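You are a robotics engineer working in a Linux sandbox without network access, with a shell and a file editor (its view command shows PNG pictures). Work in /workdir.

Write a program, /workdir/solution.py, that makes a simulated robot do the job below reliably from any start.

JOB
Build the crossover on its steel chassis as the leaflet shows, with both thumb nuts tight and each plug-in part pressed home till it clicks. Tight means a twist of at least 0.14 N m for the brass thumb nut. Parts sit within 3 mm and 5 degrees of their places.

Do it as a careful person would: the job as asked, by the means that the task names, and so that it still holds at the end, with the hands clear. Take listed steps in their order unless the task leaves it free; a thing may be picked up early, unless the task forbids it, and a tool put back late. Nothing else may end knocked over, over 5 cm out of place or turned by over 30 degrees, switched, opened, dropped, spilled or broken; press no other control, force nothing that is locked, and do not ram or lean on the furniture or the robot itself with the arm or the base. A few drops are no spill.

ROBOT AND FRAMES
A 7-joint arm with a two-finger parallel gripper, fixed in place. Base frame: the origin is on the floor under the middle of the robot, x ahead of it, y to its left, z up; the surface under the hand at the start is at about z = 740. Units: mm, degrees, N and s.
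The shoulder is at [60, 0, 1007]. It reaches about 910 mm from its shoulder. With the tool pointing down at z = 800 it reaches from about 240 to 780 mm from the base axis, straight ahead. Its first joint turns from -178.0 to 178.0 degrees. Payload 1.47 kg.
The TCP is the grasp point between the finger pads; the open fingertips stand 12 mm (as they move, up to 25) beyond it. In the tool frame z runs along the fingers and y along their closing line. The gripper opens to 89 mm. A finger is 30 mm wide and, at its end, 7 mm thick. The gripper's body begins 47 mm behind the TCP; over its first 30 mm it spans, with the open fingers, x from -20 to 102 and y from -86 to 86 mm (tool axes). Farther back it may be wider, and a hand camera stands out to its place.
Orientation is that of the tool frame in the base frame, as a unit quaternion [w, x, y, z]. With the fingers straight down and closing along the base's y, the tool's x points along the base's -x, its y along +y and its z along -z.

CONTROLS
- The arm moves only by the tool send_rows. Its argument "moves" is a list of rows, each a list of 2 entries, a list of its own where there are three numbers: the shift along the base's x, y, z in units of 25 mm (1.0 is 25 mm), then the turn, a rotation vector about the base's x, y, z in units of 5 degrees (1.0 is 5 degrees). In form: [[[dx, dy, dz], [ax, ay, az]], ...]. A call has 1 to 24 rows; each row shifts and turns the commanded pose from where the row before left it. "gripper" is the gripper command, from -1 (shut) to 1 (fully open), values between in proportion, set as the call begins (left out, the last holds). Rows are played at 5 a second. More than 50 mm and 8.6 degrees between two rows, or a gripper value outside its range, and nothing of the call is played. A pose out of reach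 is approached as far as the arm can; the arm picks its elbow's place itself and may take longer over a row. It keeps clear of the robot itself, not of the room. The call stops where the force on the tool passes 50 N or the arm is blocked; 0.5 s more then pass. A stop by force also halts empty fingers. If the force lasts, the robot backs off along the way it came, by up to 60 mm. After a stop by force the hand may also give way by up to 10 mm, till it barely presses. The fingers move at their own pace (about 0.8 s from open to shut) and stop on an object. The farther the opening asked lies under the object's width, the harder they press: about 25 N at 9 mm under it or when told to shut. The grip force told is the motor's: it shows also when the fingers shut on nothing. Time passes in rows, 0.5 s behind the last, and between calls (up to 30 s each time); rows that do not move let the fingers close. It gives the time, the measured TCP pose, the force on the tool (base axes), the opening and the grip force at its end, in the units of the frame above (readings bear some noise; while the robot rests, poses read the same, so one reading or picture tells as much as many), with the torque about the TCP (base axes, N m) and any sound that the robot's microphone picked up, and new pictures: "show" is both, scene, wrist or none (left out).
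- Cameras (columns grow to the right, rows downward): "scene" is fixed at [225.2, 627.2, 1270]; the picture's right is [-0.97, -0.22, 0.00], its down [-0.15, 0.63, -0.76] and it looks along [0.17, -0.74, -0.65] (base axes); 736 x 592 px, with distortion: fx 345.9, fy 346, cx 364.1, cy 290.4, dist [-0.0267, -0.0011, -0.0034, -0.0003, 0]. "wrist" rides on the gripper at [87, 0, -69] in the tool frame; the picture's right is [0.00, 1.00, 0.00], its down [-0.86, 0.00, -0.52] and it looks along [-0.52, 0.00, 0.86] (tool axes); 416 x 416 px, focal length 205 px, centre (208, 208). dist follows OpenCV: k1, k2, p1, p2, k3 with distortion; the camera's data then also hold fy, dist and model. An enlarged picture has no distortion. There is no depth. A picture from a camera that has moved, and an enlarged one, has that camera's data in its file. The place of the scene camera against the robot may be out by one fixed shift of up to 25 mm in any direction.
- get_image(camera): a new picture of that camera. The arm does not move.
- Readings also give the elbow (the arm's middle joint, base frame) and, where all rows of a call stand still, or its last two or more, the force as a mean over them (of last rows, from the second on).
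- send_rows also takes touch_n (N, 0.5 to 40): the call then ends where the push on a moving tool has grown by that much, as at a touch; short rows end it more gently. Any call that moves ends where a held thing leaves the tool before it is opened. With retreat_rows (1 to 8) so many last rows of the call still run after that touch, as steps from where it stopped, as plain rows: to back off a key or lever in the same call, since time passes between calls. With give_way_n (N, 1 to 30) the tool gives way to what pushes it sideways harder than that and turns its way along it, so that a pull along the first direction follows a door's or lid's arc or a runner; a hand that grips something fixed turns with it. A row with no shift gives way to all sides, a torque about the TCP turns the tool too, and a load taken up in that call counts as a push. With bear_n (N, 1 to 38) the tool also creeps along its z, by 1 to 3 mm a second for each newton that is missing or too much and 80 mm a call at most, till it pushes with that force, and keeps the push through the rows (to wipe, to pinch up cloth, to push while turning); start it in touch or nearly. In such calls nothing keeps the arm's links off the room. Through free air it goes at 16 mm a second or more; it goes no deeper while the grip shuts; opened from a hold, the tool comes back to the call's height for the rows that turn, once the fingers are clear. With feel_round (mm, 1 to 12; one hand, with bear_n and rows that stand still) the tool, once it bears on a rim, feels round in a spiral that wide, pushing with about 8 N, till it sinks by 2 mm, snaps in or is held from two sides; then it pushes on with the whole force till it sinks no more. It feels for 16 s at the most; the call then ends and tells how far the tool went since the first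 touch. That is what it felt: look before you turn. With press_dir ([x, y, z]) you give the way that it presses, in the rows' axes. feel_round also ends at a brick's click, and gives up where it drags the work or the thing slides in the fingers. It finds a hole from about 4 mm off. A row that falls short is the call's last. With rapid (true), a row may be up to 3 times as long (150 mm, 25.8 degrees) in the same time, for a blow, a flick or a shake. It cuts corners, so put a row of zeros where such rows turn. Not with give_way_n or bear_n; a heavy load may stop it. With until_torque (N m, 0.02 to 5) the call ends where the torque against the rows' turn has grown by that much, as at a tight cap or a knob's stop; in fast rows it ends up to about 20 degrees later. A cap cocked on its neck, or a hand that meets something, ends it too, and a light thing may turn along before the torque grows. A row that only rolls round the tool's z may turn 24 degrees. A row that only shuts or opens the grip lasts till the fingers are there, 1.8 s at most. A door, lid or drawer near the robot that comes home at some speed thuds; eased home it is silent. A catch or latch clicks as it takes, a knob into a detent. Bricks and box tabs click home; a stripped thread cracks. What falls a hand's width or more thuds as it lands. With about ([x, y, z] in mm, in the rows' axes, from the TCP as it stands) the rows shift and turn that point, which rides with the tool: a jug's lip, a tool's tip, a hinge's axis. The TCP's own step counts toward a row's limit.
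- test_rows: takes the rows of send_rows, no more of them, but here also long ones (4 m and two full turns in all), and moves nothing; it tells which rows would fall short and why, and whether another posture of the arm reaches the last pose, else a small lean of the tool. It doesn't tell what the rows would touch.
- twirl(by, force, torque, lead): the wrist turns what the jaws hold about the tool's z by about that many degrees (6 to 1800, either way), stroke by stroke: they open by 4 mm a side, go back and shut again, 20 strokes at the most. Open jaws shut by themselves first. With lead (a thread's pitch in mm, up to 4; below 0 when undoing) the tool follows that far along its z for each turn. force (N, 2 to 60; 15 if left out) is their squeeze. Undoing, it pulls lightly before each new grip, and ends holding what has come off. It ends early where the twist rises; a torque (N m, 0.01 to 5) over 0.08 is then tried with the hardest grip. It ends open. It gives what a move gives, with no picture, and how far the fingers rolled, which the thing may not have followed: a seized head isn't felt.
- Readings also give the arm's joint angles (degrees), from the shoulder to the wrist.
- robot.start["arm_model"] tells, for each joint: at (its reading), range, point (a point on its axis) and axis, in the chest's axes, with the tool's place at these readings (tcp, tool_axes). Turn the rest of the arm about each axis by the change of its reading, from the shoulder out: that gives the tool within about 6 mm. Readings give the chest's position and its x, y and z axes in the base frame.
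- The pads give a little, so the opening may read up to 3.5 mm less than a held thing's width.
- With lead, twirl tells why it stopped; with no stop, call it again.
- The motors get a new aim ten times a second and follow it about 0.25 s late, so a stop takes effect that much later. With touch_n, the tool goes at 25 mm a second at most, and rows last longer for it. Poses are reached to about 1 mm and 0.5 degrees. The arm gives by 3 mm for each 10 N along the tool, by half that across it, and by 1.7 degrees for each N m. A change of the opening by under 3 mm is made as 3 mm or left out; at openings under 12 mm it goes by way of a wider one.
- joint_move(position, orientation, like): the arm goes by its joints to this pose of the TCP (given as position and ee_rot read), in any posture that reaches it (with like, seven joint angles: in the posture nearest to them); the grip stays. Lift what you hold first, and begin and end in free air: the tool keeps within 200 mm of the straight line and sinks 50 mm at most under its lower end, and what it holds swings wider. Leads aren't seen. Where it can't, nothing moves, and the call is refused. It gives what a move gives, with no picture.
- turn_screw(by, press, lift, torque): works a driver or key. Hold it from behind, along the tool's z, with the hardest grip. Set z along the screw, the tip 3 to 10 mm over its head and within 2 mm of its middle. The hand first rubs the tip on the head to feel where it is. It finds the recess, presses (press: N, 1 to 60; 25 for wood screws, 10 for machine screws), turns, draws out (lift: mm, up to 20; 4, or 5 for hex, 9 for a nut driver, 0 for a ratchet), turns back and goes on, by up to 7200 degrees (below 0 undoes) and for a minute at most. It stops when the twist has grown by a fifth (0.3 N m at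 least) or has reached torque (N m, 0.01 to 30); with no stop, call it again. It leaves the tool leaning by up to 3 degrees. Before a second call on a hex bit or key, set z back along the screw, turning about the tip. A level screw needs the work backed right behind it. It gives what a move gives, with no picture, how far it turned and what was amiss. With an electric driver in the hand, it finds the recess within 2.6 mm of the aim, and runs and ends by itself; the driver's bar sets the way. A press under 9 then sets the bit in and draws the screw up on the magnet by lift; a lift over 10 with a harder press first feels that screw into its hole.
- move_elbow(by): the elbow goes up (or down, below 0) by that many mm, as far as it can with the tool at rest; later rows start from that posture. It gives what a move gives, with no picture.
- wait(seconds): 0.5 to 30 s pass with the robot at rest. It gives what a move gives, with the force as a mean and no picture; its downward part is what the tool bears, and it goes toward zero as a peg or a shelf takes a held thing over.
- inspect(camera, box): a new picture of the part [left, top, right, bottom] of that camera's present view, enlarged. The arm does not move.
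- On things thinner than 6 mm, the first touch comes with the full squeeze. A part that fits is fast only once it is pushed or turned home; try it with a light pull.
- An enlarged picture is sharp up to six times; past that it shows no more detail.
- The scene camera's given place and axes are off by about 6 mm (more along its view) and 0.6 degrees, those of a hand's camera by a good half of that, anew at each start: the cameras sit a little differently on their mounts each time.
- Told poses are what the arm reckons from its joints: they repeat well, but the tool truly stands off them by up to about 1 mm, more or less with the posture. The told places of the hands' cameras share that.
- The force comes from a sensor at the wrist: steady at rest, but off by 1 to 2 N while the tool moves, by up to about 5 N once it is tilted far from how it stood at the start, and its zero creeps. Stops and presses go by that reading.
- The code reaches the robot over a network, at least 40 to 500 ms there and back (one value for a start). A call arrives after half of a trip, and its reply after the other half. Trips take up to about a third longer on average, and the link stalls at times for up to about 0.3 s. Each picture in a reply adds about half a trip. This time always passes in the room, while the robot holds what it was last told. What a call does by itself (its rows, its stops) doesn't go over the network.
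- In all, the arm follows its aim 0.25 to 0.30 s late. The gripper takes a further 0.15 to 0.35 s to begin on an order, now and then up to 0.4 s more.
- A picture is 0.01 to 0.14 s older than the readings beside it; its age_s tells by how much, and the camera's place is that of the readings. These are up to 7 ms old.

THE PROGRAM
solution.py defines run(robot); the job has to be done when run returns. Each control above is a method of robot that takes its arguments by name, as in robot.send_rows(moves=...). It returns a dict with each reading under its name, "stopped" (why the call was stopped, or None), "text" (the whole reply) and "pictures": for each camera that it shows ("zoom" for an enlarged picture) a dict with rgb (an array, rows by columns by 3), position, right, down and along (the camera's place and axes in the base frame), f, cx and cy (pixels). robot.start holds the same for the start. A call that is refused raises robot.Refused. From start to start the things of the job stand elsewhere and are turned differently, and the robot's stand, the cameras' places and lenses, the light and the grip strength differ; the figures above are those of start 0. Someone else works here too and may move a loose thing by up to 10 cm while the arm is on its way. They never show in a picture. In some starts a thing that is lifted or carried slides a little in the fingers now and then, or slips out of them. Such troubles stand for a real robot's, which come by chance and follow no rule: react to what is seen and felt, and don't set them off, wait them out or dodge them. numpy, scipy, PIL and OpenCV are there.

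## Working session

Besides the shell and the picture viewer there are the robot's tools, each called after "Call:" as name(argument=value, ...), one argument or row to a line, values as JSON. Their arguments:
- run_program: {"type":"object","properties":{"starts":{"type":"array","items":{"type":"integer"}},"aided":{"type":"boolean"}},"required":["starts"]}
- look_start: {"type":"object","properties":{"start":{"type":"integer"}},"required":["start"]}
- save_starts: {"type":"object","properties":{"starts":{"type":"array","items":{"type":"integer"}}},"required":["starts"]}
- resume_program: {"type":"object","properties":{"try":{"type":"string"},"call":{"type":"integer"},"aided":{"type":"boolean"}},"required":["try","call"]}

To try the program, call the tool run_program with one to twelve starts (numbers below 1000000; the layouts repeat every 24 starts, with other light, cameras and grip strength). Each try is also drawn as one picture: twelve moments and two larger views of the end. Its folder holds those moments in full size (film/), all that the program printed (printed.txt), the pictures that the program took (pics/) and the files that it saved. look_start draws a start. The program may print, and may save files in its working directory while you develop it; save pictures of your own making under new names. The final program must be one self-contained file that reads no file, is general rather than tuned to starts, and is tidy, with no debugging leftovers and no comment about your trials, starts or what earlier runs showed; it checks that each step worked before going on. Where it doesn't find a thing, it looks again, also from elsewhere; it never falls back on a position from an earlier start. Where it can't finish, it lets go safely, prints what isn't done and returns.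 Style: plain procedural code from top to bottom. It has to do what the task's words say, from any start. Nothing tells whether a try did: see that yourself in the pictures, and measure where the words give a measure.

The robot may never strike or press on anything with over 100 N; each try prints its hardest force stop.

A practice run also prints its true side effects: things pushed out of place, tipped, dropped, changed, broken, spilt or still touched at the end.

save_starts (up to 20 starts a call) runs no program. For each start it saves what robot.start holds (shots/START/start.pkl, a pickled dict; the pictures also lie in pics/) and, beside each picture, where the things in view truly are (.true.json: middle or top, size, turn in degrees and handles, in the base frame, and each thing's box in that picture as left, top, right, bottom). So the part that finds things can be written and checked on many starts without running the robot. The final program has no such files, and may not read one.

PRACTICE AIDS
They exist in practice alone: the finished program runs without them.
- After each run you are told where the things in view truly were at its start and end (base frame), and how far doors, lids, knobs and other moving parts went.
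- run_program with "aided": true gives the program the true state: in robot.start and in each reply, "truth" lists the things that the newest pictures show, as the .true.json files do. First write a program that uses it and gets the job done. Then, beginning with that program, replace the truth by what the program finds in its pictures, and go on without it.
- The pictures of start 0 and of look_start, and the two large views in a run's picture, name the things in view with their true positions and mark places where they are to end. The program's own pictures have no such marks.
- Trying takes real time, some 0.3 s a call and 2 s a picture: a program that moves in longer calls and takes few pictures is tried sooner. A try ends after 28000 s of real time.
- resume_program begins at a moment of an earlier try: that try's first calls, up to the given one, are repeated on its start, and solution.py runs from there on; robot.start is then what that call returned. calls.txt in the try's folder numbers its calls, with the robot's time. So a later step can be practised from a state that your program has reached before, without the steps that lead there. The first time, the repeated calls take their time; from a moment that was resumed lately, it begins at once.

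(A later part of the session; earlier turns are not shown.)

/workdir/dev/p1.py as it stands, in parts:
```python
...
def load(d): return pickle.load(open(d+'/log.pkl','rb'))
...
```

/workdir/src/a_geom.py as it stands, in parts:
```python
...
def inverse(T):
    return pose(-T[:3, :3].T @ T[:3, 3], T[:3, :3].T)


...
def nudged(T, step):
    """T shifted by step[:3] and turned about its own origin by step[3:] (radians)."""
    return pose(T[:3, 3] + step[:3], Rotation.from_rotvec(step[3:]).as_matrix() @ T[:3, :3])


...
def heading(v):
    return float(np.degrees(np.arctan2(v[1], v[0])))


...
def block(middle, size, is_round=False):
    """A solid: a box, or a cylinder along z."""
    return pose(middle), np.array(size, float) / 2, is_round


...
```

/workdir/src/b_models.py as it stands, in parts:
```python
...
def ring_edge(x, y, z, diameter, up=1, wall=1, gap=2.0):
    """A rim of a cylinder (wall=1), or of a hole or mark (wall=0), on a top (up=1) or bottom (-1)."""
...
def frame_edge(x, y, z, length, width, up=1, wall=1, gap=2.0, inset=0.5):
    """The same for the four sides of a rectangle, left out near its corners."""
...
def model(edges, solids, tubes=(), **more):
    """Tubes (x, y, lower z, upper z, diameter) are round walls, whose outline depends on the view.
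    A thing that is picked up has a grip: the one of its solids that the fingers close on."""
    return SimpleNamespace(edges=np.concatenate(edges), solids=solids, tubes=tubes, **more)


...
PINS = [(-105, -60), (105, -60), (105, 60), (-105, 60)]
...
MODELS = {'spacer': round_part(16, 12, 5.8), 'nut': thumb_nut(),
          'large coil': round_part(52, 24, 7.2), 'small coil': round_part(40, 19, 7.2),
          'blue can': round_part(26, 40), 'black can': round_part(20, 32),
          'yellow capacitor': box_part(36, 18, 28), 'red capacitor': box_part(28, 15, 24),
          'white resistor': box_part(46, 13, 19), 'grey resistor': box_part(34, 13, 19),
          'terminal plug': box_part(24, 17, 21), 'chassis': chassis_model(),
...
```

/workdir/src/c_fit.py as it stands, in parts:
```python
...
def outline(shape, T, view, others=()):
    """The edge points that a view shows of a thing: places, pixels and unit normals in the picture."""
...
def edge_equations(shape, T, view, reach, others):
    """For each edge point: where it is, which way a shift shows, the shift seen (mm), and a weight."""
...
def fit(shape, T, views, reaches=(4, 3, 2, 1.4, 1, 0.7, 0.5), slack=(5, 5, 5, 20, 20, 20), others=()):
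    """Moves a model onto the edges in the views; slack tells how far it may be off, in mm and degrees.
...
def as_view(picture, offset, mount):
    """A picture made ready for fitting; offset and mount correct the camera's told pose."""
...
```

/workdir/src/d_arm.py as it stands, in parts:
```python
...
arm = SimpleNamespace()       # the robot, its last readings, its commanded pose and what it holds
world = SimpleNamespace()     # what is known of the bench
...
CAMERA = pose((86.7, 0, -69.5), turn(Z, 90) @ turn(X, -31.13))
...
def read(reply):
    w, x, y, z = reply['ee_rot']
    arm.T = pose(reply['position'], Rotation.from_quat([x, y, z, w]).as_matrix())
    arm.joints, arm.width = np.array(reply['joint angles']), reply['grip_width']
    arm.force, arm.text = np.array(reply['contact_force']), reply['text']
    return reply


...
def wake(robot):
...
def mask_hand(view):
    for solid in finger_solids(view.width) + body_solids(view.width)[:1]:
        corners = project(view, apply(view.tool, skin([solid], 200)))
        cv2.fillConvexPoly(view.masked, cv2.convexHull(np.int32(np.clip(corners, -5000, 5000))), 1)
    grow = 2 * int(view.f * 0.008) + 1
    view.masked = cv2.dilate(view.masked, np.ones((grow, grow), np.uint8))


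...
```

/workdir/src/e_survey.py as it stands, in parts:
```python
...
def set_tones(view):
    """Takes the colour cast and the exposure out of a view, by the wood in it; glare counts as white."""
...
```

```bash
cd /workdir; grep '^\*' runs/011_start13/trace.txt | cut -c1-200 | head -120
```

```text
* 10 calib 0.64 [0.65 -0.69 5.4]
* 32 found ((board 0.27) (chassis 0.36) (parts mat 0.48) (board rest 0.23) (nut 0.68) (small coil 0.68) (large coil 0.66) (spacer 0.65) (nut 0.64) (spacer 0.61) (white resistor 0.60) (spacer 0.59) (re
* 36 chassis 0.45 [586.7 121.7 750.8]
* 40 plan spacer 0.66 [549.6 243.4 746.0] [0.00 -0.00 1.00] 2.05 True 0 4.6 0.00
* 42 hover spacer 0.89 [1.00 -0.40 0.00] pic[1]
* 50 hold spacer 0.83 [-0.02 -0.01 -0.19] [-0.00 -0.10 -0.00] pic[2]
* 50 plate chassis 0.57 [0.38 -1.73 -1.36] 749.5 pic[3, 4]
* 55 down 2.21 [0.00 0.28] [-0.40 -0.30 0.60]
* 62 plan spacer 0.45 [507.5 440.0 746.0] [0.00 -0.00 1.00] 2.02 True 0 -1.42 0.00
* 64 hover spacer 0.87 [-0.04 1.01 0.00] pic[5]
* 70 hold spacer 0.82 [0.13 -0.00 -0.15] [0.00 -0.10 0.00] pic[6]
* 70 plate chassis 0.61 [0.19 0.98 -0.15] 749.4 pic[7, 8]
* 75 down 1.82 [-0.00 -0.09] [-0.10 -0.10 0.90]
* 82 plan spacer 0.57 [524.4 324.8 746.0] [0.00 -0.00 1.00] 2.40 True 0 -38.9 0.00
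* 84 hover spacer 0.86 [-0.53 0.20 0.00] pic[9]
* 90 hold spacer 0.70 [0.47 0.01 -0.06] [0.00 -0.11 0.00] pic[10]
* 90 plate chassis 0.61 [1.10 0.65 1.26] 750.7 pic[11, 12]
* 94 down 20.0 [0.19 -0.07] [0.10 0.00 0.20]
* 95 felt 0.49 [-0.71 -0.87] [0.20 0.60 1.10]
* 97 down 0.49 [-0.71 -0.87] [0.10 0.40 0.50]
* 105 plan spacer 0.56 [433.4 400.7 746.0] [0.00 -0.00 1.00] 2.04 True 0 2.84 0.00
* 107 hover spacer 0.86 [-0.15 -0.48 0.00] pic[13]
* 110 SETBACK the fingers did not close on the spacer as they should
* 115 SETBACK the spacer is not where it was
* 142 plan spacer 0.65 [441.5 311.3 746.0] [0.00 -0.00 1.00] 2.05 True 0 3.7 0.00
* 144 hover spacer 0.86 [0.45 -0.45 0.00] pic[14]
* 150 hold spacer 0.80 [1.01 -0.00 -0.55] [0.00 0.03 -0.00] pic[15]
* 150 plate chassis 0.54 [-1.41 -1.56 -0.75] 750.0 pic[16, 17]
* 155 down 2.08 [0.17 0.19] [-0.30 0.00 0.80]
* 166 plan board 0.49 [668.1 444.6 764.1] [0.01 0.01 1.00] 15.2 False 20.5 43.7 20.0
* 168 hover board 0.51 [0.46 -0.42 0.03] pic[18]
* 185 plan board 0.66 [433.1 382.7 744.7] [0.00 -0.00 1.00] 3.1 True 0 44.0 0.27
* 187 hover board 0.65 [-1.29 0.27 0.01] pic[19]
* 194 hold board 0.59 [0.46 -0.18 0.48] [0.08 0.24 0.03] pic[20]
* 199 down 2.82 [0.54 -0.15] [0.10 0.00 -1.10]
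* 207 plan large coil 0.58 [740.3 -85.2 760.0] [0.00 0.00 1.00] 2.13 True 0 -1.06 0.00
* 209 hover large coil 0.72 [-0.53 0.22 0.01] pic[21]
* 215 hold large coil 0.80 [0.60 -0.02 -0.17] [0.00 0.06 -0.00] pic[22]
* 215 plate chassis 0.79 [-1.85 0.09 -0.22] 750.4 pic[23, 24]
* 219 down 2.42 [0.53 0.31] [-0.20 0.10 -1.40]
* 226 plan small coil 0.53 [775.1 -178.6 757.5] [-0.00 0.00 1.00] 14.1 False 10.0 -0.27 10.0
* 228 hover small coil 0.77 [-0.22 -0.45 0.00] pic[25]
* 239 plan small coil 0.66 [418.3 -178.5 749.5] [-0.00 -0.00 1.00] 2.09 True 0 -4.0 0.00
* 241 hover small coil 0.82 [-0.22 -0.19 0.00] pic[26]
* 247 hold small coil 0.79 [0.37 -0.01 -0.38] [0.00 0.00 -0.00] pic[27]
* 247 plate chassis 0.62 [1.62 -0.29 -1.53] 748.8 pic[28, 29]
* 252 down 3.5 [0.58 -0.06] [0.00 0.40 0.70]
* 253 felt 2.39 [-1.62 0.14] [0.40 -0.10 6.8]
* 255 down 2.49 [-2.02 -0.36] [2.80 1.40 -0.20]
* 263 plan nut 0.58 [463.0 -291.5 746.5] [-0.00 -0.00 1.00] 2.62 True 0 117.4 0.00
* 265 hover nut 0.65 [-0.29 1.00 0.00] pic[30]
* 271 hold nut 0.54 [0.13 0.01 -0.09] [0.00 -0.18 0.00] pic[31]
* 271 plate chassis 0.80 [-2.03 -0.07 -0.29] 748.6 pic[32, 33]
* 273 down 10.1 [0.41 -0.23] [0.00 0.20 0.50]
* 274 twirl 7.7 [1.61 0.17] [-0.40 0.20 0.60]
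* 275 twirl 6.0 [1.31 0.27] [-0.40 0.10 0.70]
* 276 twirl 5.5 [1.11 0.37] [-0.40 0.30 0.70]
* 277 twirl 5.5 [1.61 0.17] [-0.50 0.60 0.70]
* 278 twirl 5.6 [1.91 -0.03] [-0.30 0.20 0.70]
* 283 plan nut 0.46 [795.3 -126.7 748.5] [0.34 -0.01 0.94] 14.9 False 39.3 -5.6 20.6
* 285 hover nut 0.65 [-0.32 0.42 -0.00] pic[34]
* 297 plan nut 0.45 [432.6 313.8 746.5] [-0.00 -0.00 1.00] 1.51 True 0 6.8 0.00
* 300 hover nut 0.63 [0.10 -0.32 0.00] pic[35]
* 306 hold nut 0.58 [0.10 -0.01 -0.09] [0.00 -0.14 0.00] pic[36]
* 306 plate chassis 0.76 [-0.19 0.01 0.77] 749.3 pic[37, 38]
* 308 down 8.4 [0.22 -0.07] [-0.30 0.20 0.70]
* 309 twirl 5.1 [0.82 0.63] [-0.40 0.20 0.40]
* 310 twirl 3.6 [1.02 0.33] [-0.30 0.00 0.10]
* 311 twirl 3.8 [0.72 -0.07] [-0.70 0.10 0.40]
* 312 twirl 3.8 [0.82 0.13] [-0.60 0.10 0.20]
* 313 twirl 3.8 [0.92 0.23] [-0.40 0.20 0.50]
* 318 plan blue can 0.43 [692.5 5.3 753.0] [-0.83 0.56 0.00] 20.6 False -33.0 -40.6 46.9
* 320 hover blue can 0.66 [0.37 -0.69 -0.00] pic[39]
* 331 plan blue can 0.32 [437.5 317.3 760.0] [0.00 -0.00 1.00] 1.98 True 0 3.1 0.00
* 334 hover blue can 0.62 [0.36 -0.13 -0.00] pic[40]
* 341 hold blue can 0.56 [-1.56 -0.01 0.34] [0.00 0.04 -0.00] pic[41]
* 341 plate board 0.71 [1.50 0.07 1.00] 768.1 pic[42, 43]
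* 346 down 3.8 [0.39 0.12] [-0.40 0.10 1.00]
* 347 press {'bear_n': 10} 3.7 [0.39 0.12] [-4.8 -0.40 9.0]
* 348 press {'bear_n': 28, 'feel_round': 3} -0.39 [-0.71 -0.18] [0.20 0.50 0.70]
* 349 press {'bear_n': 36} -4.9 [1.19 0.52] [-15.2 -1.60 34.3]
* 357 plan black can 0.32 [689.9 -110.5 758.0] [-0.49 -0.87 0.00] 17.6 False 62.0 -108.7 17.0
* 360 hover black can 0.68 [-0.56 0.15 -0.00] pic[44]
* 375 plan black can 0.37 [430.3 309.3 756.0] [0.00 -0.00 1.00] 2.31 True 0 -6.5 0.00
* 378 hover black can 0.68 [0.85 -0.21 -0.00] pic[45]
* 385 hold black can 0.53 [-1.30 -0.01 0.24] [0.00 0.52 -0.00] pic[46]
* 385 plate board 0.72 [0.17 0.09 0.00] 768.1 pic[47, 48]
* 390 down 3.9 [-0.16 -0.07] [-0.70 0.40 1.10]
* 391 press {'bear_n': 10} 3.8 [-0.26 -0.07] [-3.9 0.10 10.7]
* 392 press {'bear_n': 28, 'feel_round': 3} -0.76 [-1.06 -0.27] [-0.40 0.10 1.40]
* 393 press {'bear_n': 36} -5.7 [0.04 0.03] [-7.5 -0.20 32.7]
* 402 plan yellow capacitor 0.58 [527.5 -108.9 749.0] [-0.98 -0.20 -0.00] 17.4 False 57.0 -154.6 33.0
* 405 SETBACK the arm did not get there
* 408 SETBACK the arm did not get there
* 411 SETBACK the arm did not get there
* 414 SETBACK the arm did not get there
* 417 SETBACK the arm did not get there
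* 420 SETBACK the arm did not get there
* 423 SETBACK the arm did not get there
* 426 SETBACK the arm did not get there
* 429 SETBACK the arm did not get there
* 432 SETBACK the arm did not get there
* 435 SETBACK the arm did not get there
* 438 SETBACK the arm did not get there
* 441 SETBACK the arm did not get there
* 444 SETBACK the arm did not get there
* 447 SETBACK the arm did not get there
* 448 cpu 45.9
```

```bash
cd /workdir && t() { awk -v a=$2 -v b=$3 '$1>=a && $1<=b && $1!="*"' $1/trace.txt | cut -c1-${4:-330}; }; t runs/011_start13 52 57; t runs/011_start13 94 96;  t runs/011_start13 273 278 620; t runs/011_start13 346 351; t runs/011_start13 403 405 500; grep -c . runs/011_start5/trace.txt; grep -E 'SETBACK|CRASH' runs/011_start5/trace.txt | cut -c1-100 | head -20
```

```text
52 80.9 send_rows {'moves': 1} p[699.8, 164.3, 802.2] f[0.1, 0.0, 0.2] m[0.0, 0.01, 0.01] w14.7 ["joints allow a turn about the tool's z of: [30.0, -350.0]"]
53 81.8 send_rows {'moves': 1} p[699.8, 164.3, 802.3] f[0.0, 0.1, 0.1] m[-0.02, -0.01, 0.01] w14.7 ["joints allow a turn about the tool's z of: [30.0, -350.0]"]
54 82.8 send_rows {'moves': 1} p[699.8, 164.4, 802.3] f[0.0, 0.2, 0.2] m[-0.03, 0.0, 0.0] w14.7 ["joints allow a turn about the tool's z of: [30.0, -350.0]"]
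55 86.0 send_rows {'moves': 11, 'touch_n': 3} p[699.2, 164.7, 779.6] f[-0.4, -0.3, 0.6] m[0.03, 0.0, 0.01] w14.7 ["joints allow a turn about the tool's z of: [30.0, -350.0]", "stopped in row 11: the force on the tool changed by as much as was asked; the commanded pose now lies on the row's line, as far along as the tool got"]
56 86.9 send_rows {'moves': 1} p[699.3, 164.7, 779.6] f[-0.1, -0.2, 0.3] m[0.03, 0.01, 0.01] w14.7 ["joints allow a turn about the tool's z of: [30.0, -350.0]"]
57 88.3 send_rows {'moves': 1, 'gripper': -0.47} p[699.3, 164.7, 779.6] f[0.0, -0.1, 0.2] m[0.02, -0.01, 0.0] w24.0 ['mean force: [-0.05, -0.15, 0.21]', "joints allow a turn about the tool's z of: [30.0, -350.0]"]
94 146.9 send_rows {'moves': 11, 'touch_n': 3} p[475.6, 76.4, 798.3] f[0.1, 0.0, 0.2] m[-0.01, 0.01, 0.0] w15.9 ["joints allow a turn about the tool's z of: [180.0, -210.0]", "stopped in row 4: the force on the tool changed by as much as was asked; the commanded pose now lies on the row's line, as far along as the tool got"]
95 155.4 send_rows {'moves': 2, 'bear_n': 8, 'feel_round': 3} p[474.7, 75.6, 778.8] f[0.2, 0.6, 1.1] m[-0.01, 0.01, 0.0] w15.9 ['mean force: [-0.93, -0.3, 6.74]', "joints allow a turn about the tool's z of: [190.0, -210.0]", 'the tool went since the first touch: [-1.2, -1.0, 0.1]', 'stopped in row 2: it sank and bears again, or 
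96 156.3 send_rows {'moves': 1} p[474.7, 75.6, 778.8] f[0.0, 0.8, 0.4] m[0.0, 0.0, 0.0] w15.9 ["joints allow a turn about the tool's z of: [190.0, -210.0]"]
273 446.0 send_rows {'moves': 9, 'touch_n': 3} p[651.6, 85.5, 826.7] f[0.0, 0.2, 0.5] m[-0.05, -0.05, 0.0] w21.3 ["joints allow a turn about the tool's z of: [210.0, -200.0]", "stopped in row 4: the force on the tool changed by as much as was asked; the commanded pose now lies on the row's line, as far along as the tool got"]
274 507.8 twirl {'by': 1080, 'lead': 1.0, 'torque': 0.2} p[652.8, 85.9, 824.3] f[-0.4, 0.2, 0.6] m[-0.03, -0.05, 0.0] w32.4 ['mean force: [-0.34, 0.27, 0.58]', 'fingers rolled: 1080.0', 'strokes: 7']
275 567.7 twirl {'by': 1080, 'lead': 1.0, 'torque': 0.2} p[652.5, 86.0, 822.6] f[-0.4, 0.1, 0.7] m[-0.01, -0.06, 0.0] w32.4 ['mean force: [-0.42, 0.12, 0.65]', 'fingers rolled: 910.0', 'strokes: 6']
276 600.4 twirl {'by': 1080, 'lead': 1.0, 'torque': 0.2} p[652.3, 86.1, 822.1] f[-0.4, 0.3, 0.7] m[-0.04, -0.06, 0.0] w32.4 ['mean force: [-0.3, 0.33, 0.77]', 'fingers rolled: 184.0', 'strokes: 4', 'stopped: the twist at the wrist rose to the torque asked for']
277 612.8 twirl {'by': 1080, 'lead': 1.0, 'torque': 0.2} p[652.8, 85.9, 822.1] f[-0.5, 0.6, 0.7] m[-0.08, -0.07, 0.0] w32.4 ['mean force: [-0.48, 0.55, 0.67]', 'fingers rolled: 1.0', 'strokes: 2', 'stopped: the twist at the wrist rose to the torque asked for']
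278 624.4 twirl {'by': 1080, 'lead': 1.0, 'torque': 0.2} p[653.1, 85.7, 822.2] f[-0.3, 0.2, 0.7] m[-0.02, -0.04, 0.0] w32.4 ['mean force: [-0.13, 0.28, 0.69]', 'fingers rolled: 0.0', 'strokes: 2', 'stopped: the twist at the wrist rose to the torque asked for']
346 908.8 send_rows {'moves': 6, 'touch_n': 3} p[554.0, 80.9, 805.6] f[-0.4, 0.1, 1.0] m[-0.03, -0.02, -0.01] w26.1 ["joints allow a turn about the tool's z of: [220.0, -170.0]", "stopped in row 5: the force on the tool changed by as much as was asked; the commanded pose now lies on the row's line, as far along as the tool got"]
347 910.8 send_rows {'moves': 6, 'bear_n': 10} p[554.0, 80.9, 805.5] f[-4.8, -0.4, 9.0] m[-0.01, 0.04, 0.0] w26.1 ['mean force: [-4.8, -0.44, 8.86]', "joints allow a turn about the tool's z of: [220.0, -170.0]"]
348 913.2 send_rows {'moves': 6, 'bear_n': 28, 'feel_round': 3} p[552.9, 80.6, 801.4] f[0.2, 0.5, 0.7] m[-0.01, -0.09, -0.01] w26.1 ['mean force: [-3.71, -0.45, 11.89]', "joints allow a turn about the tool's z of: [220.0, -170.0]", 'the tool went since the first touch: [-1.0, -0.3, -4.1]', 'heard: snap', 'stopped in row 6: it sa
349 915.2 send_rows {'moves': 6, 'bear_n': 36} p[554.8, 81.3, 796.9] f[-15.2, -1.6, 34.3] m[-0.13, 0.33, -0.01] w26.1 ['mean force: [-11.91, -1.26, 25.93]', "joints allow a turn about the tool's z of: [230.0, -200.0]"]
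350 916.1 send_rows {'moves': 1} p[554.8, 81.4, 796.9] f[-5.2, -0.3, 14.4] m[-0.09, 0.14, -0.02] w26.1 ["joints allow a turn about the tool's z of: [230.0, -200.0]"]
351 917.9 send_rows {'moves': 1, 'gripper': -0.23} p[554.8, 81.5, 796.9] f[-0.5, 0.4, 0.4] m[-0.05, -0.07, -0.01] w34.5 ['mean force: [-0.47, 0.14, 0.59]', "joints allow a turn about the tool's z of: [220.0, -200.0]"]
403 1003.2 send_rows {'moves': 22, 'gripper': 0.04} p[490.3, -113.9, 836.5] f[-0.2, 0.0, 0.6] m[0.01, -0.02, 0.0] w45.6 ['out of reach, approached as far as the arm can: row 8 (row 8: joint 6, 7 at its end (1 is at the shoulder); short by 1.0 mm and 8.0 degrees)', "joints allow a turn about the tool's z of: [0.0, -360.0]"]
404 1004.3 move_elbow {'by': 100} p[490.1, -114.0, 836.6] f[-0.3, 0.0, 0.6] m[0.01, -0.04, 0.0] w45.6 ['out of reach, approached as far as the arm can: row 1']
405 1005.3 send_rows {'moves': 14} p[488.9, -114.6, 836.7] f[-0.2, -0.1, 0.5] m[0.04, -0.02, 0.0] w45.6 ['out of reach, approached as far as the arm can: row 1 (row 1: joint 6, 7 at its end (1 is at the shoulder); short by 2.0 mm and 8.0 degrees)', "joints allow a turn about the tool's z of: [0.0, -360.0]"]
1567
* 80 SETBACK the spacer is no longer there
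* 84 SETBACK the spacer is not where it was
* 158 SETBACK the fingers did not close on the board as they should
* 172 SETBACK the fingers did not close on the board as they should
* 182 SETBACK the arm did not get there
* 369 SETBACK the blue can cannot be set upright
* 434 SETBACK the blue can cannot be set upright
* 501 SETBACK the blue can cannot be set upright
* 569 SETBACK the black can cannot be set upright
* 634 SETBACK the black can cannot be set upright
* 699 SETBACK the black can cannot be set upright
* 765 SETBACK the yellow capacitor cannot be set upright
* 830 SETBACK the yellow capacitor cannot be set upright
* 895 SETBACK the yellow capacitor cannot be set upright
* 962 SETBACK the red capacitor cannot be set upright
* 1027 SETBACK the red capacitor cannot be set upright
* 1092 SETBACK the red capacitor cannot be set upright
* 1096 SETBACK the white resistor is not where it was
* 1200 SETBACK the white resistor cannot be set upright
* 1285 SETBACK the white resistor cannot be set upright
```

View /workdir/runs/011_start13/film.png

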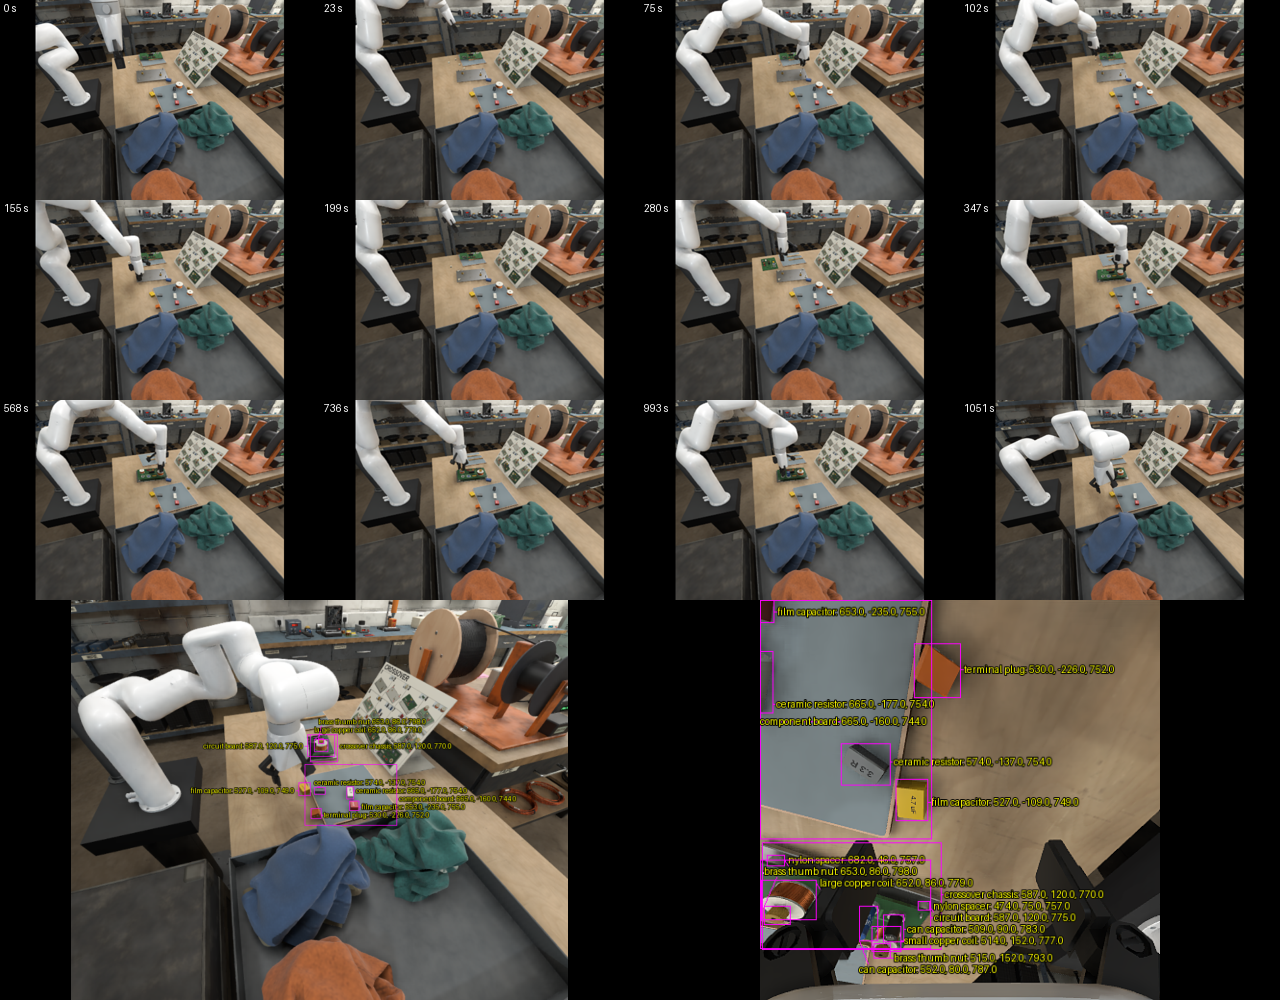

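```bash
cd /workdir && cat > dev/sheet.py <<'EOF'
import sys,cv2,numpy as np
d=sys.argv[1]; cols=int(sys.argv[2]); size=int(sys.argv[3]); ims=[]
for n in sys.argv[4:]:
    dd=d
    if ':' in n: dd,n=n.split(':'); dd=d.split('_')[0]+'_start'+dd
    im=cv2.resize(cv2.imread(f'/workdir/runs/{dd}/n{n}.jpg'),(size,size),interpolation=cv2.INTER_AREA); cv2.putText(im,n,(4,20),0,0.7,(0,255,255),2); ims.append(im)
while len(ims)%cols: ims.append(ims[0]*0)
cv2.imwrite('/tmp/m.png',np.vstack([np.hstack(ims[i:i+cols]) for i in range(0,len(ims),cols)]))
EOF
python3 dev/sheet.py 011_start13 3 624 2 3 4 23 41 42 20 31 33; grep -h -A12 '"crossover chassis"' shots/13/pics/000_scene.true.json | tr -d ' \n' | cut -c1-300
```

```text
{"time_s":0.0,"things":[{"name":"crossoverchassis","centre":[588.0,121.0,770.0],"size":[250.0,160.0,59.0],"yaw":172.0,"tilt":0,"foot_top_z":[740.0,799.0],"box":[298,200,393,245]},{"name":"nylonspacer","centre":[508.0,441.0,746.0],"size":[16.0,16.0,12.0],"yaw":-100.0,"tilt":0,"foot_top_z":[740.0,752.
```

View /tmp/m.png

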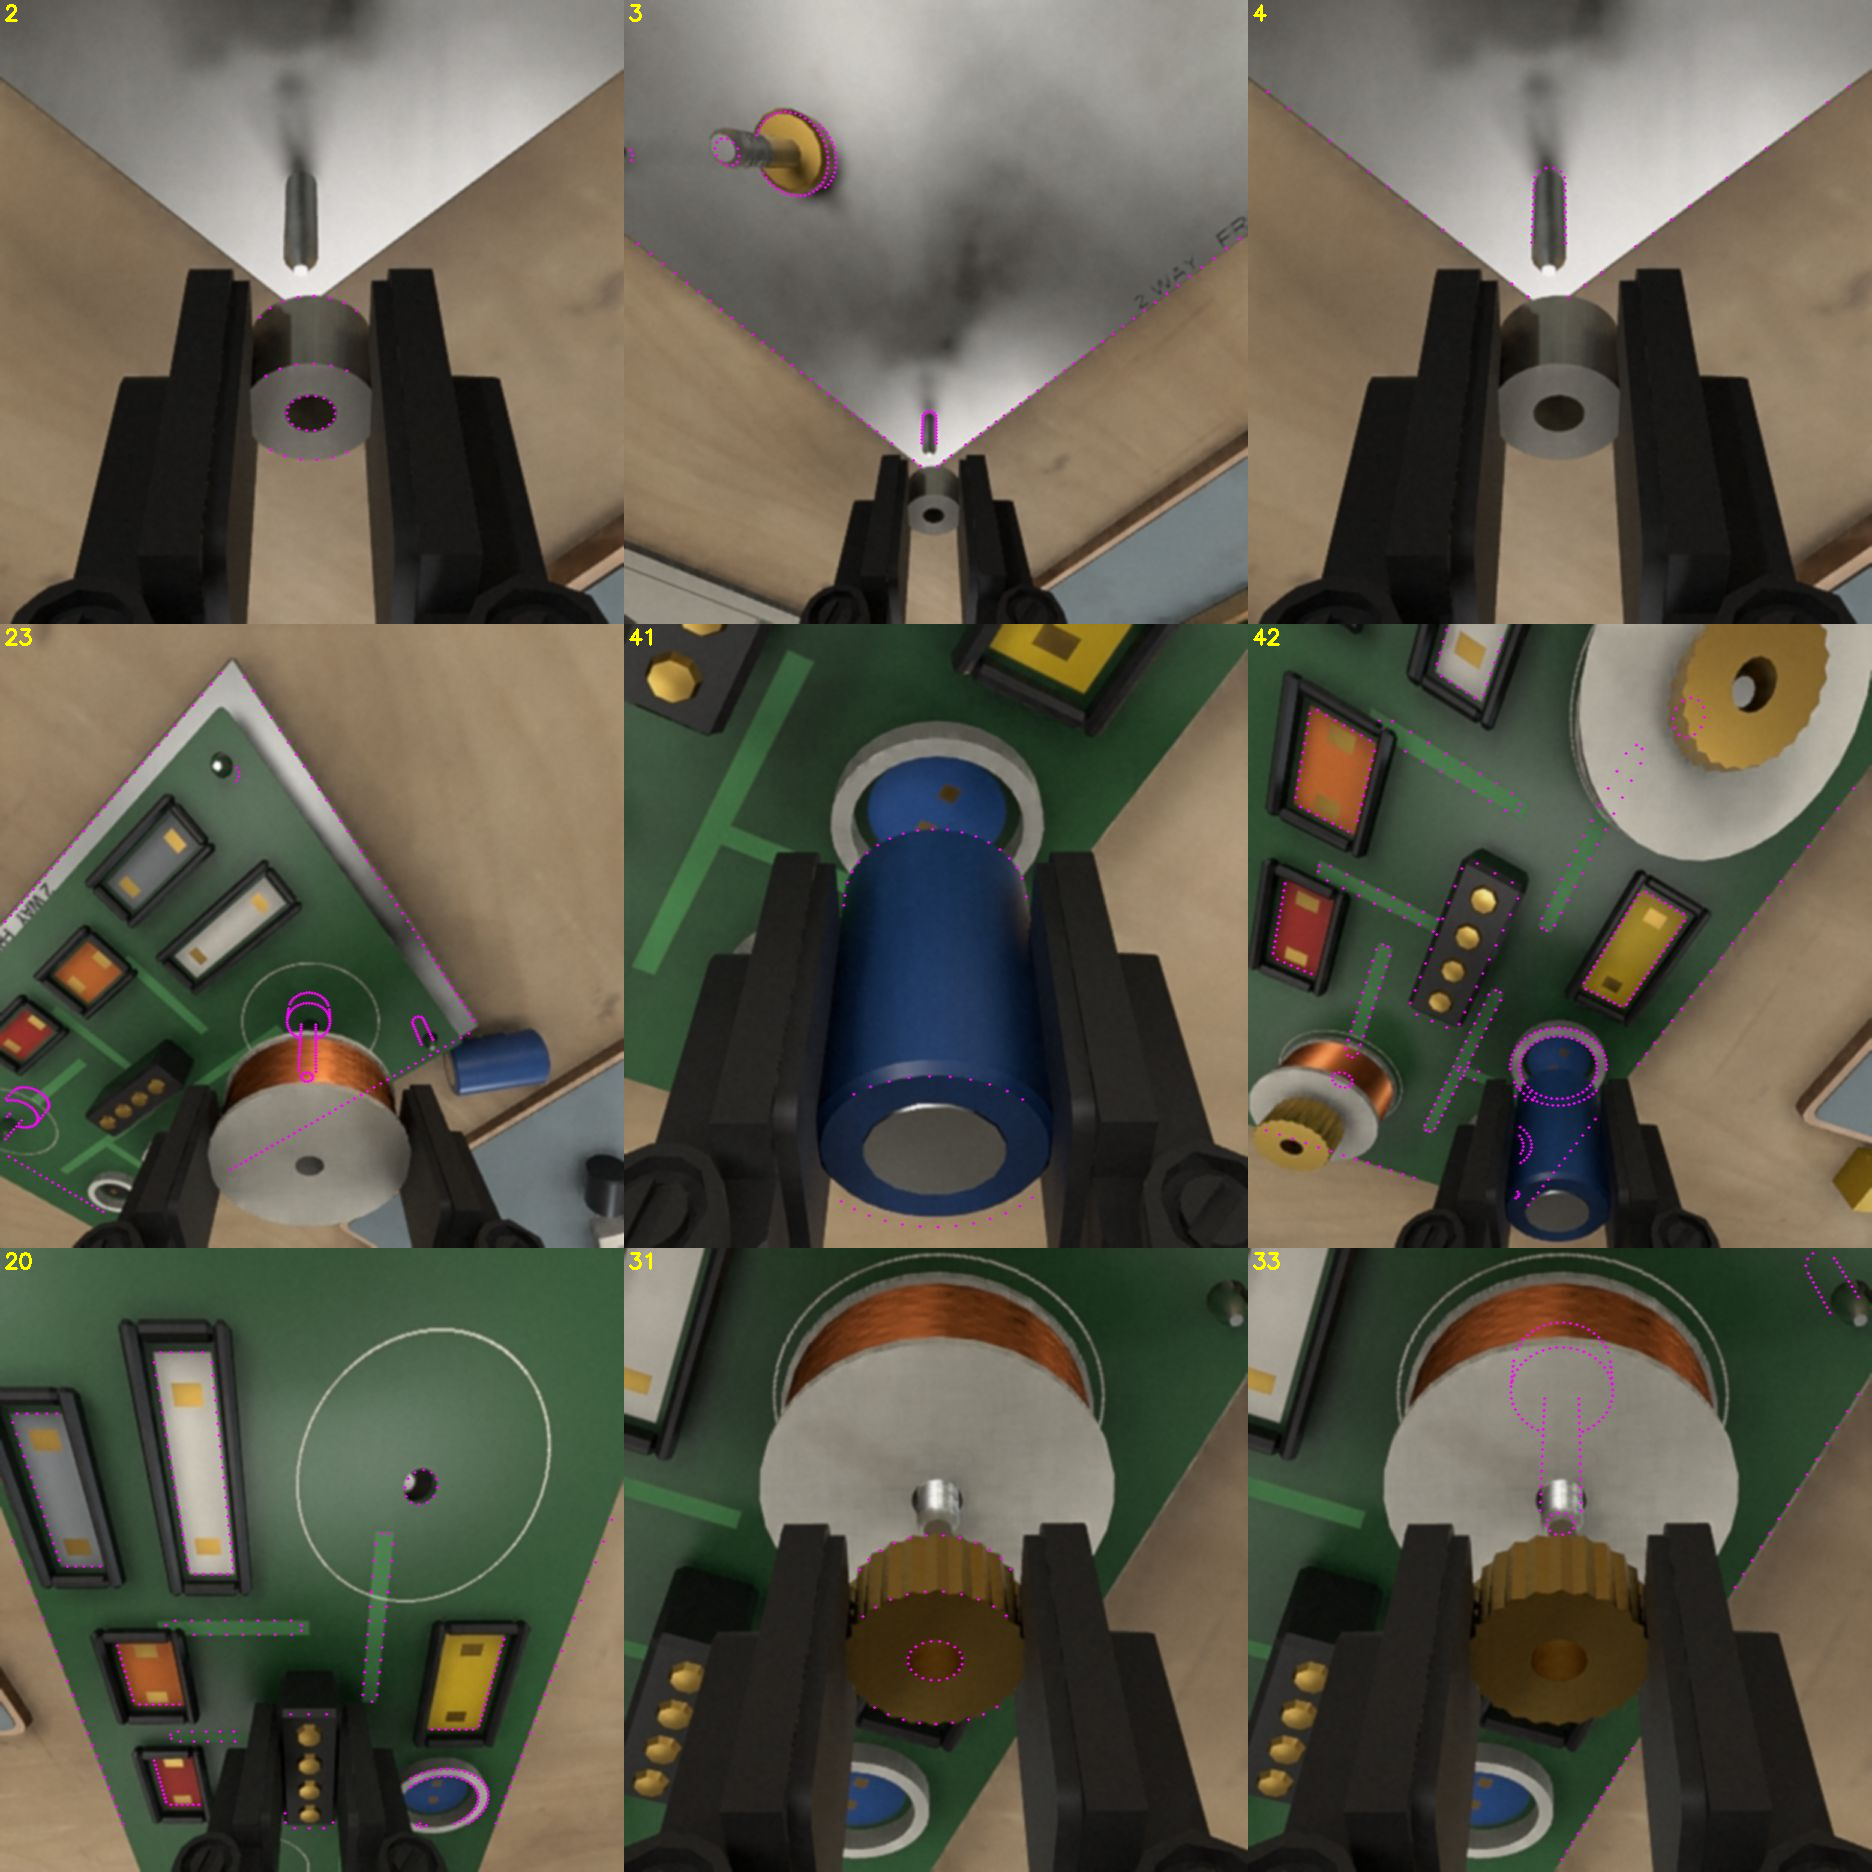

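```bash
cd /workdir && export OMP_NUM_THREADS=1 OPENBLAS_NUM_THREADS=1 && cat > dev/lib.py <<'EOF'
import glob,pickle,sys,time
exec(''.join(open(f).read() for f in sorted(glob.glob('/workdir/src/[a-z]*.py'))))
np.set_printoptions(suppress=True,linewidth=200,precision=2)
def note(*a,**k): pass
def save(f,im): cv2.imwrite(f,np.ascontiguousarray(np.uint8(np.clip(im,0,255))[...,::-1]))
def draw(view,items,k=1.5,others=()):
    im=cv2.resize(np.uint8(view.rgb),None,fx=k,fy=k,interpolation=cv2.INTER_CUBIC)
    for shape,T in items:
        for p in outline(shape,T,view,others)[1]: cv2.circle(im,tuple(int(round(x)) for x in ((p+0.5)*k-0.5)*16),14,(255,0,255),-1,cv2.LINE_AA,4)
    return im
def sheet(ims,cols,size=None):
    ims=[cv2.resize(np.uint8(i),(size,size),interpolation=cv2.INTER_AREA) if size else i for i in ims]
    while len(ims)%cols: ims.append(ims[0]*0)
    save('/tmp/m.png',np.vstack([np.hstack(ims[i:i+cols]) for i in range(0,len(ims),cols)]))
class Run:
    def __init__(s,name):
        s.L=pickle.load(open(f'/workdir/runs/{name}/log.pkl','rb')); s.E={e['n']:e for e in s.L['views']}; s.start=int(name.split('start')[1].split('_')[0])
        s.notes=[l.split() for l in open(f'/workdir/runs/{name}/trace.txt') if l.startswith('*')]
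    def view(s,n):
        e=s.E[n]; v=as_view({**e['pic'],'rgb':cv2.imdecode(e['pic']['rgb'],1)},s.L['offset'],s.L['mount'])
        v.tool,v.width=v.told@inverse(CAMERA),e['width']; mask_hand(v); world.wood=s.L['wood']; set_tones(v); return v
    def state(s,n):
        wake(SimpleNamespace(start=pickle.load(open(f'/workdir/shots/{s.start%20}/start.pkl','rb')))); e=s.E[n]
        world.things=[thing(k,T) for k,T,f in e['things']]
        for t,x in zip(world.things,e['things']): t.fitted=x[2]
        world.board,world.chassis=world.things[:2]; world.clutter=np.float32(s.L['clutter']); world.failed_grips=[]; world.wood=s.L['wood']
        arm.T=arm.aim=e['T']; arm.mount=s.L['mount']; arm.width=e['width']
    def thing(s,n,kind): return [T for k,T,f in s.E[n]['things'] if k==kind]
def bundle(build,p,cases,reaches=(1.5,1,1,.7,.7,.5,.5),prior=1.0):
    """cases: [T,views,slack,others]; refines the dict p."""
    keys=list(p); p0=np.array([p[k] for k in keys],float); x=p0.copy(); gone=[np.zeros(6) for _ in cases]
    for reach in reaches:
        shape=build(**dict(zip(keys,x))); pert=[build(**dict(zip(keys,x+1e-4*np.eye(len(x))[j]))) for j in range(len(x))]
        m=len(x); H=np.zeros((m+6*len(cases),)*2); g=np.zeros(len(H)); sup=[]
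        for i,(T,views,slack,others) in enumerate(cases):
            a=m+6*i; st=0.5/np.r_[slack[:3],np.radians(slack[3:])]**2; H[a:a+6,a:a+6]+=np.diag(st); g[a:a+6]-=st*gone[i]
            for v in views:
                P,W,s,w=edge_equations(shape,T,v,reach,others)
                if not len(P): continue
                J=np.zeros((len(P),len(H))); J[:,a:a+6]=np.c_[W,np.cross(P-T[:3,3],W)]
                for j,sh in enumerate(pert):
                    Q=outline(sh,T,v,others)[0]
                    if len(Q)==len(P): J[:,j]=((Q-P)*W).sum(1)/1e-4
                H+=(J.T*w)@J; g+=J.T@(w*s); sup.append(w.mean())
        H[:m,:m]+=np.eye(m)*0.5/prior**2; g[:m]-=0.5/prior**2*(x-p0)
        d=np.linalg.solve(H,g); x+=d[:m]
        for i,c in enumerate(cases): c[0]=nudged(c[0],d[m+6*i:m+6*i+6]); gone[i]+=d[m+6*i:m+6*i+6]
    sd=np.sqrt(np.diag(np.linalg.inv(H))[:m])*0.25
    print(' '.join(f'{k}={a:.2f}({b:.2f})' for k,a,b in zip(keys,x,sd)),'support %.2f'%np.mean(sup)); return dict(zip(keys,x))
EOF
cat > dev/b1.py <<'EOF'
exec(open('/workdir/dev/lib.py').read())
def chassis(L,W,ez,cb,cbz,ct,ctz,tip,h1,h2,pd,px,py,ptip,ph,x1,y1,x2,y2):
    edges=[frame_edge(0,0,ez,L,W,gap=4.01,inset=3)]; solids=[block((0,0,-5),(250,160,10))]; tubes=[]
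    for x,y,h in ((x1,y1,h1),(x2,y2,h2)):
        edges+=[ring_edge(x,y,cbz,cb,-1,gap=1.2),ring_edge(x,y,ctz,ct,gap=1.2),ring_edge(x,y,h,tip,wall=0)]
        solids+=[block((x,y,5.4),(17,17,10.8),True),block((x,y,h/2-1),(5.5,5.5,h-2),True)]; tubes+=[(x,y,0,10.8,cb),(x,y,12,44 if x<0 else 39,6)]
    for sx,sy in np.sign(PINS):
        x,y=sx*px,sy*py; edges+=[ring_edge(x,y,0,pd,-1),ring_edge(x,y,ph,ptip,wall=0)]; solids.append(block((x,y,10),(4.6,4.6,20),True)); tubes.append((x,y,0,19,pd))
    return model(edges,solids,tubes)
cases=[]; groups=[]
for name in ('011_start13','011_start5','011_start2','011_start7'):
    r=Run(name); ns=sorted(r.E)
    for w in r.notes:
        n=int(w[1])
        if w[2]=='chassis' or (w[2]=='plate' and w[3]=='chassis' and r.E[n]['held']=='spacer'):
            vs=[r.view(k) for k in ns[ns.index(n)-1:ns.index(n)+1]]; T=r.thing(n,'chassis')[0].copy(); T[2,3]=751
            T,s=fit(MODELS['chassis'],T,vs,(4,3,2,1.5,1,1),(5,5,.01,.01,.01,3)); cases.append([T,vs,(5,5,.01,.01,.01,3),()]); print(name,n,T[:3,3],'%.2f %.2f'%(heading(T[:3,0]),s))
p=dict(L=250.01,W=160.01,ez=-.4,cb=18,cbz=1.2,ct=17.5,ctz=11,tip=4,h1=48,h2=43,pd=5,px=105,py=60,ptip=2.2,ph=22,x1=-70,y1=25,x2=75,y2=-22)
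p=bundle(chassis,p,cases)
for c in cases: c[2]=(5,5,3,.01,.01,3)
p2=bundle(chassis,p,cases,prior=0.001); print([round(float(c[0][2,3]),1) for c in cases])
sheet([draw(v,[(chassis(**p),c[0])]) for c in (cases[0],cases[2],cases[7]) for v in c[1]],3)
EOF
python3 dev/b1.py
```

```text
011_start13 36 [586.82 121.63 751.  ] 171.95 0.43
011_start13 50 [586.66 119.3  751.  ] 172.09 0.65
011_start13 70 [587.4  119.73 751.  ] 171.50 0.63
011_start13 90 [587.83 121.86 751.  ] 172.36 0.67
011_start13 150 [586.5 120.9 751. ] 172.05 0.53
011_start5 36 [571.21 132.3  751.  ] -153.64 0.42
011_start5 49 [572.25 131.21 751.  ] -153.40 0.59
011_start5 69 [572.32 131.68 751.  ] -153.87 0.59
011_start5 96 [571.69 133.04 751.  ] -153.19 0.61
011_start5 137 [571.8  132.07 751.  ] -153.60 0.53
011_start2 36 [621.39  18.23 751.  ] 87.03 0.22
011_start7 36 [718.89 186.52 751.  ] -89.18 0.34
L=248.20(0.07) W=157.88(0.04) ez=0.37(0.05) cb=17.81(0.04) cbz=1.58(0.08) ct=17.95(0.02) ctz=11.26(0.05) tip=3.90(0.05) h1=48.28(0.11) h2=43.27(0.08) pd=4.92(0.03) px=105.40(0.03) py=60.29(0.02) ptip=1.90(0.04) ph=22.13(0.06) x1=-70.06(0.03) y1=24.81(0.02) x2=74.97(0.03) y2=-22.11(0.02) support 0.55
L=248.20(0.00) W=157.88(0.00) ez=0.37(0.00) cb=17.81(0.00) cbz=1.58(0.00) ct=17.95(0.00) ctz=11.26(0.00) tip=3.90(0.00) h1=48.28(0.00) h2=43.27(0.00) pd=4.92(0.00) px=105.40(0.00) py=60.29(0.00) ptip=1.90(0.00) ph=22.13(0.00) x1=-70.06(0.00) y1=24.81(0.00) x2=74.97(0.00) y2=-22.11(0.00) support 0.56
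[751.0, 751.0, 750.9, 751.1, 750.8, 751.1, 751.0, 751.0, 751.0, 750.9, 752.6, 750.3]
```

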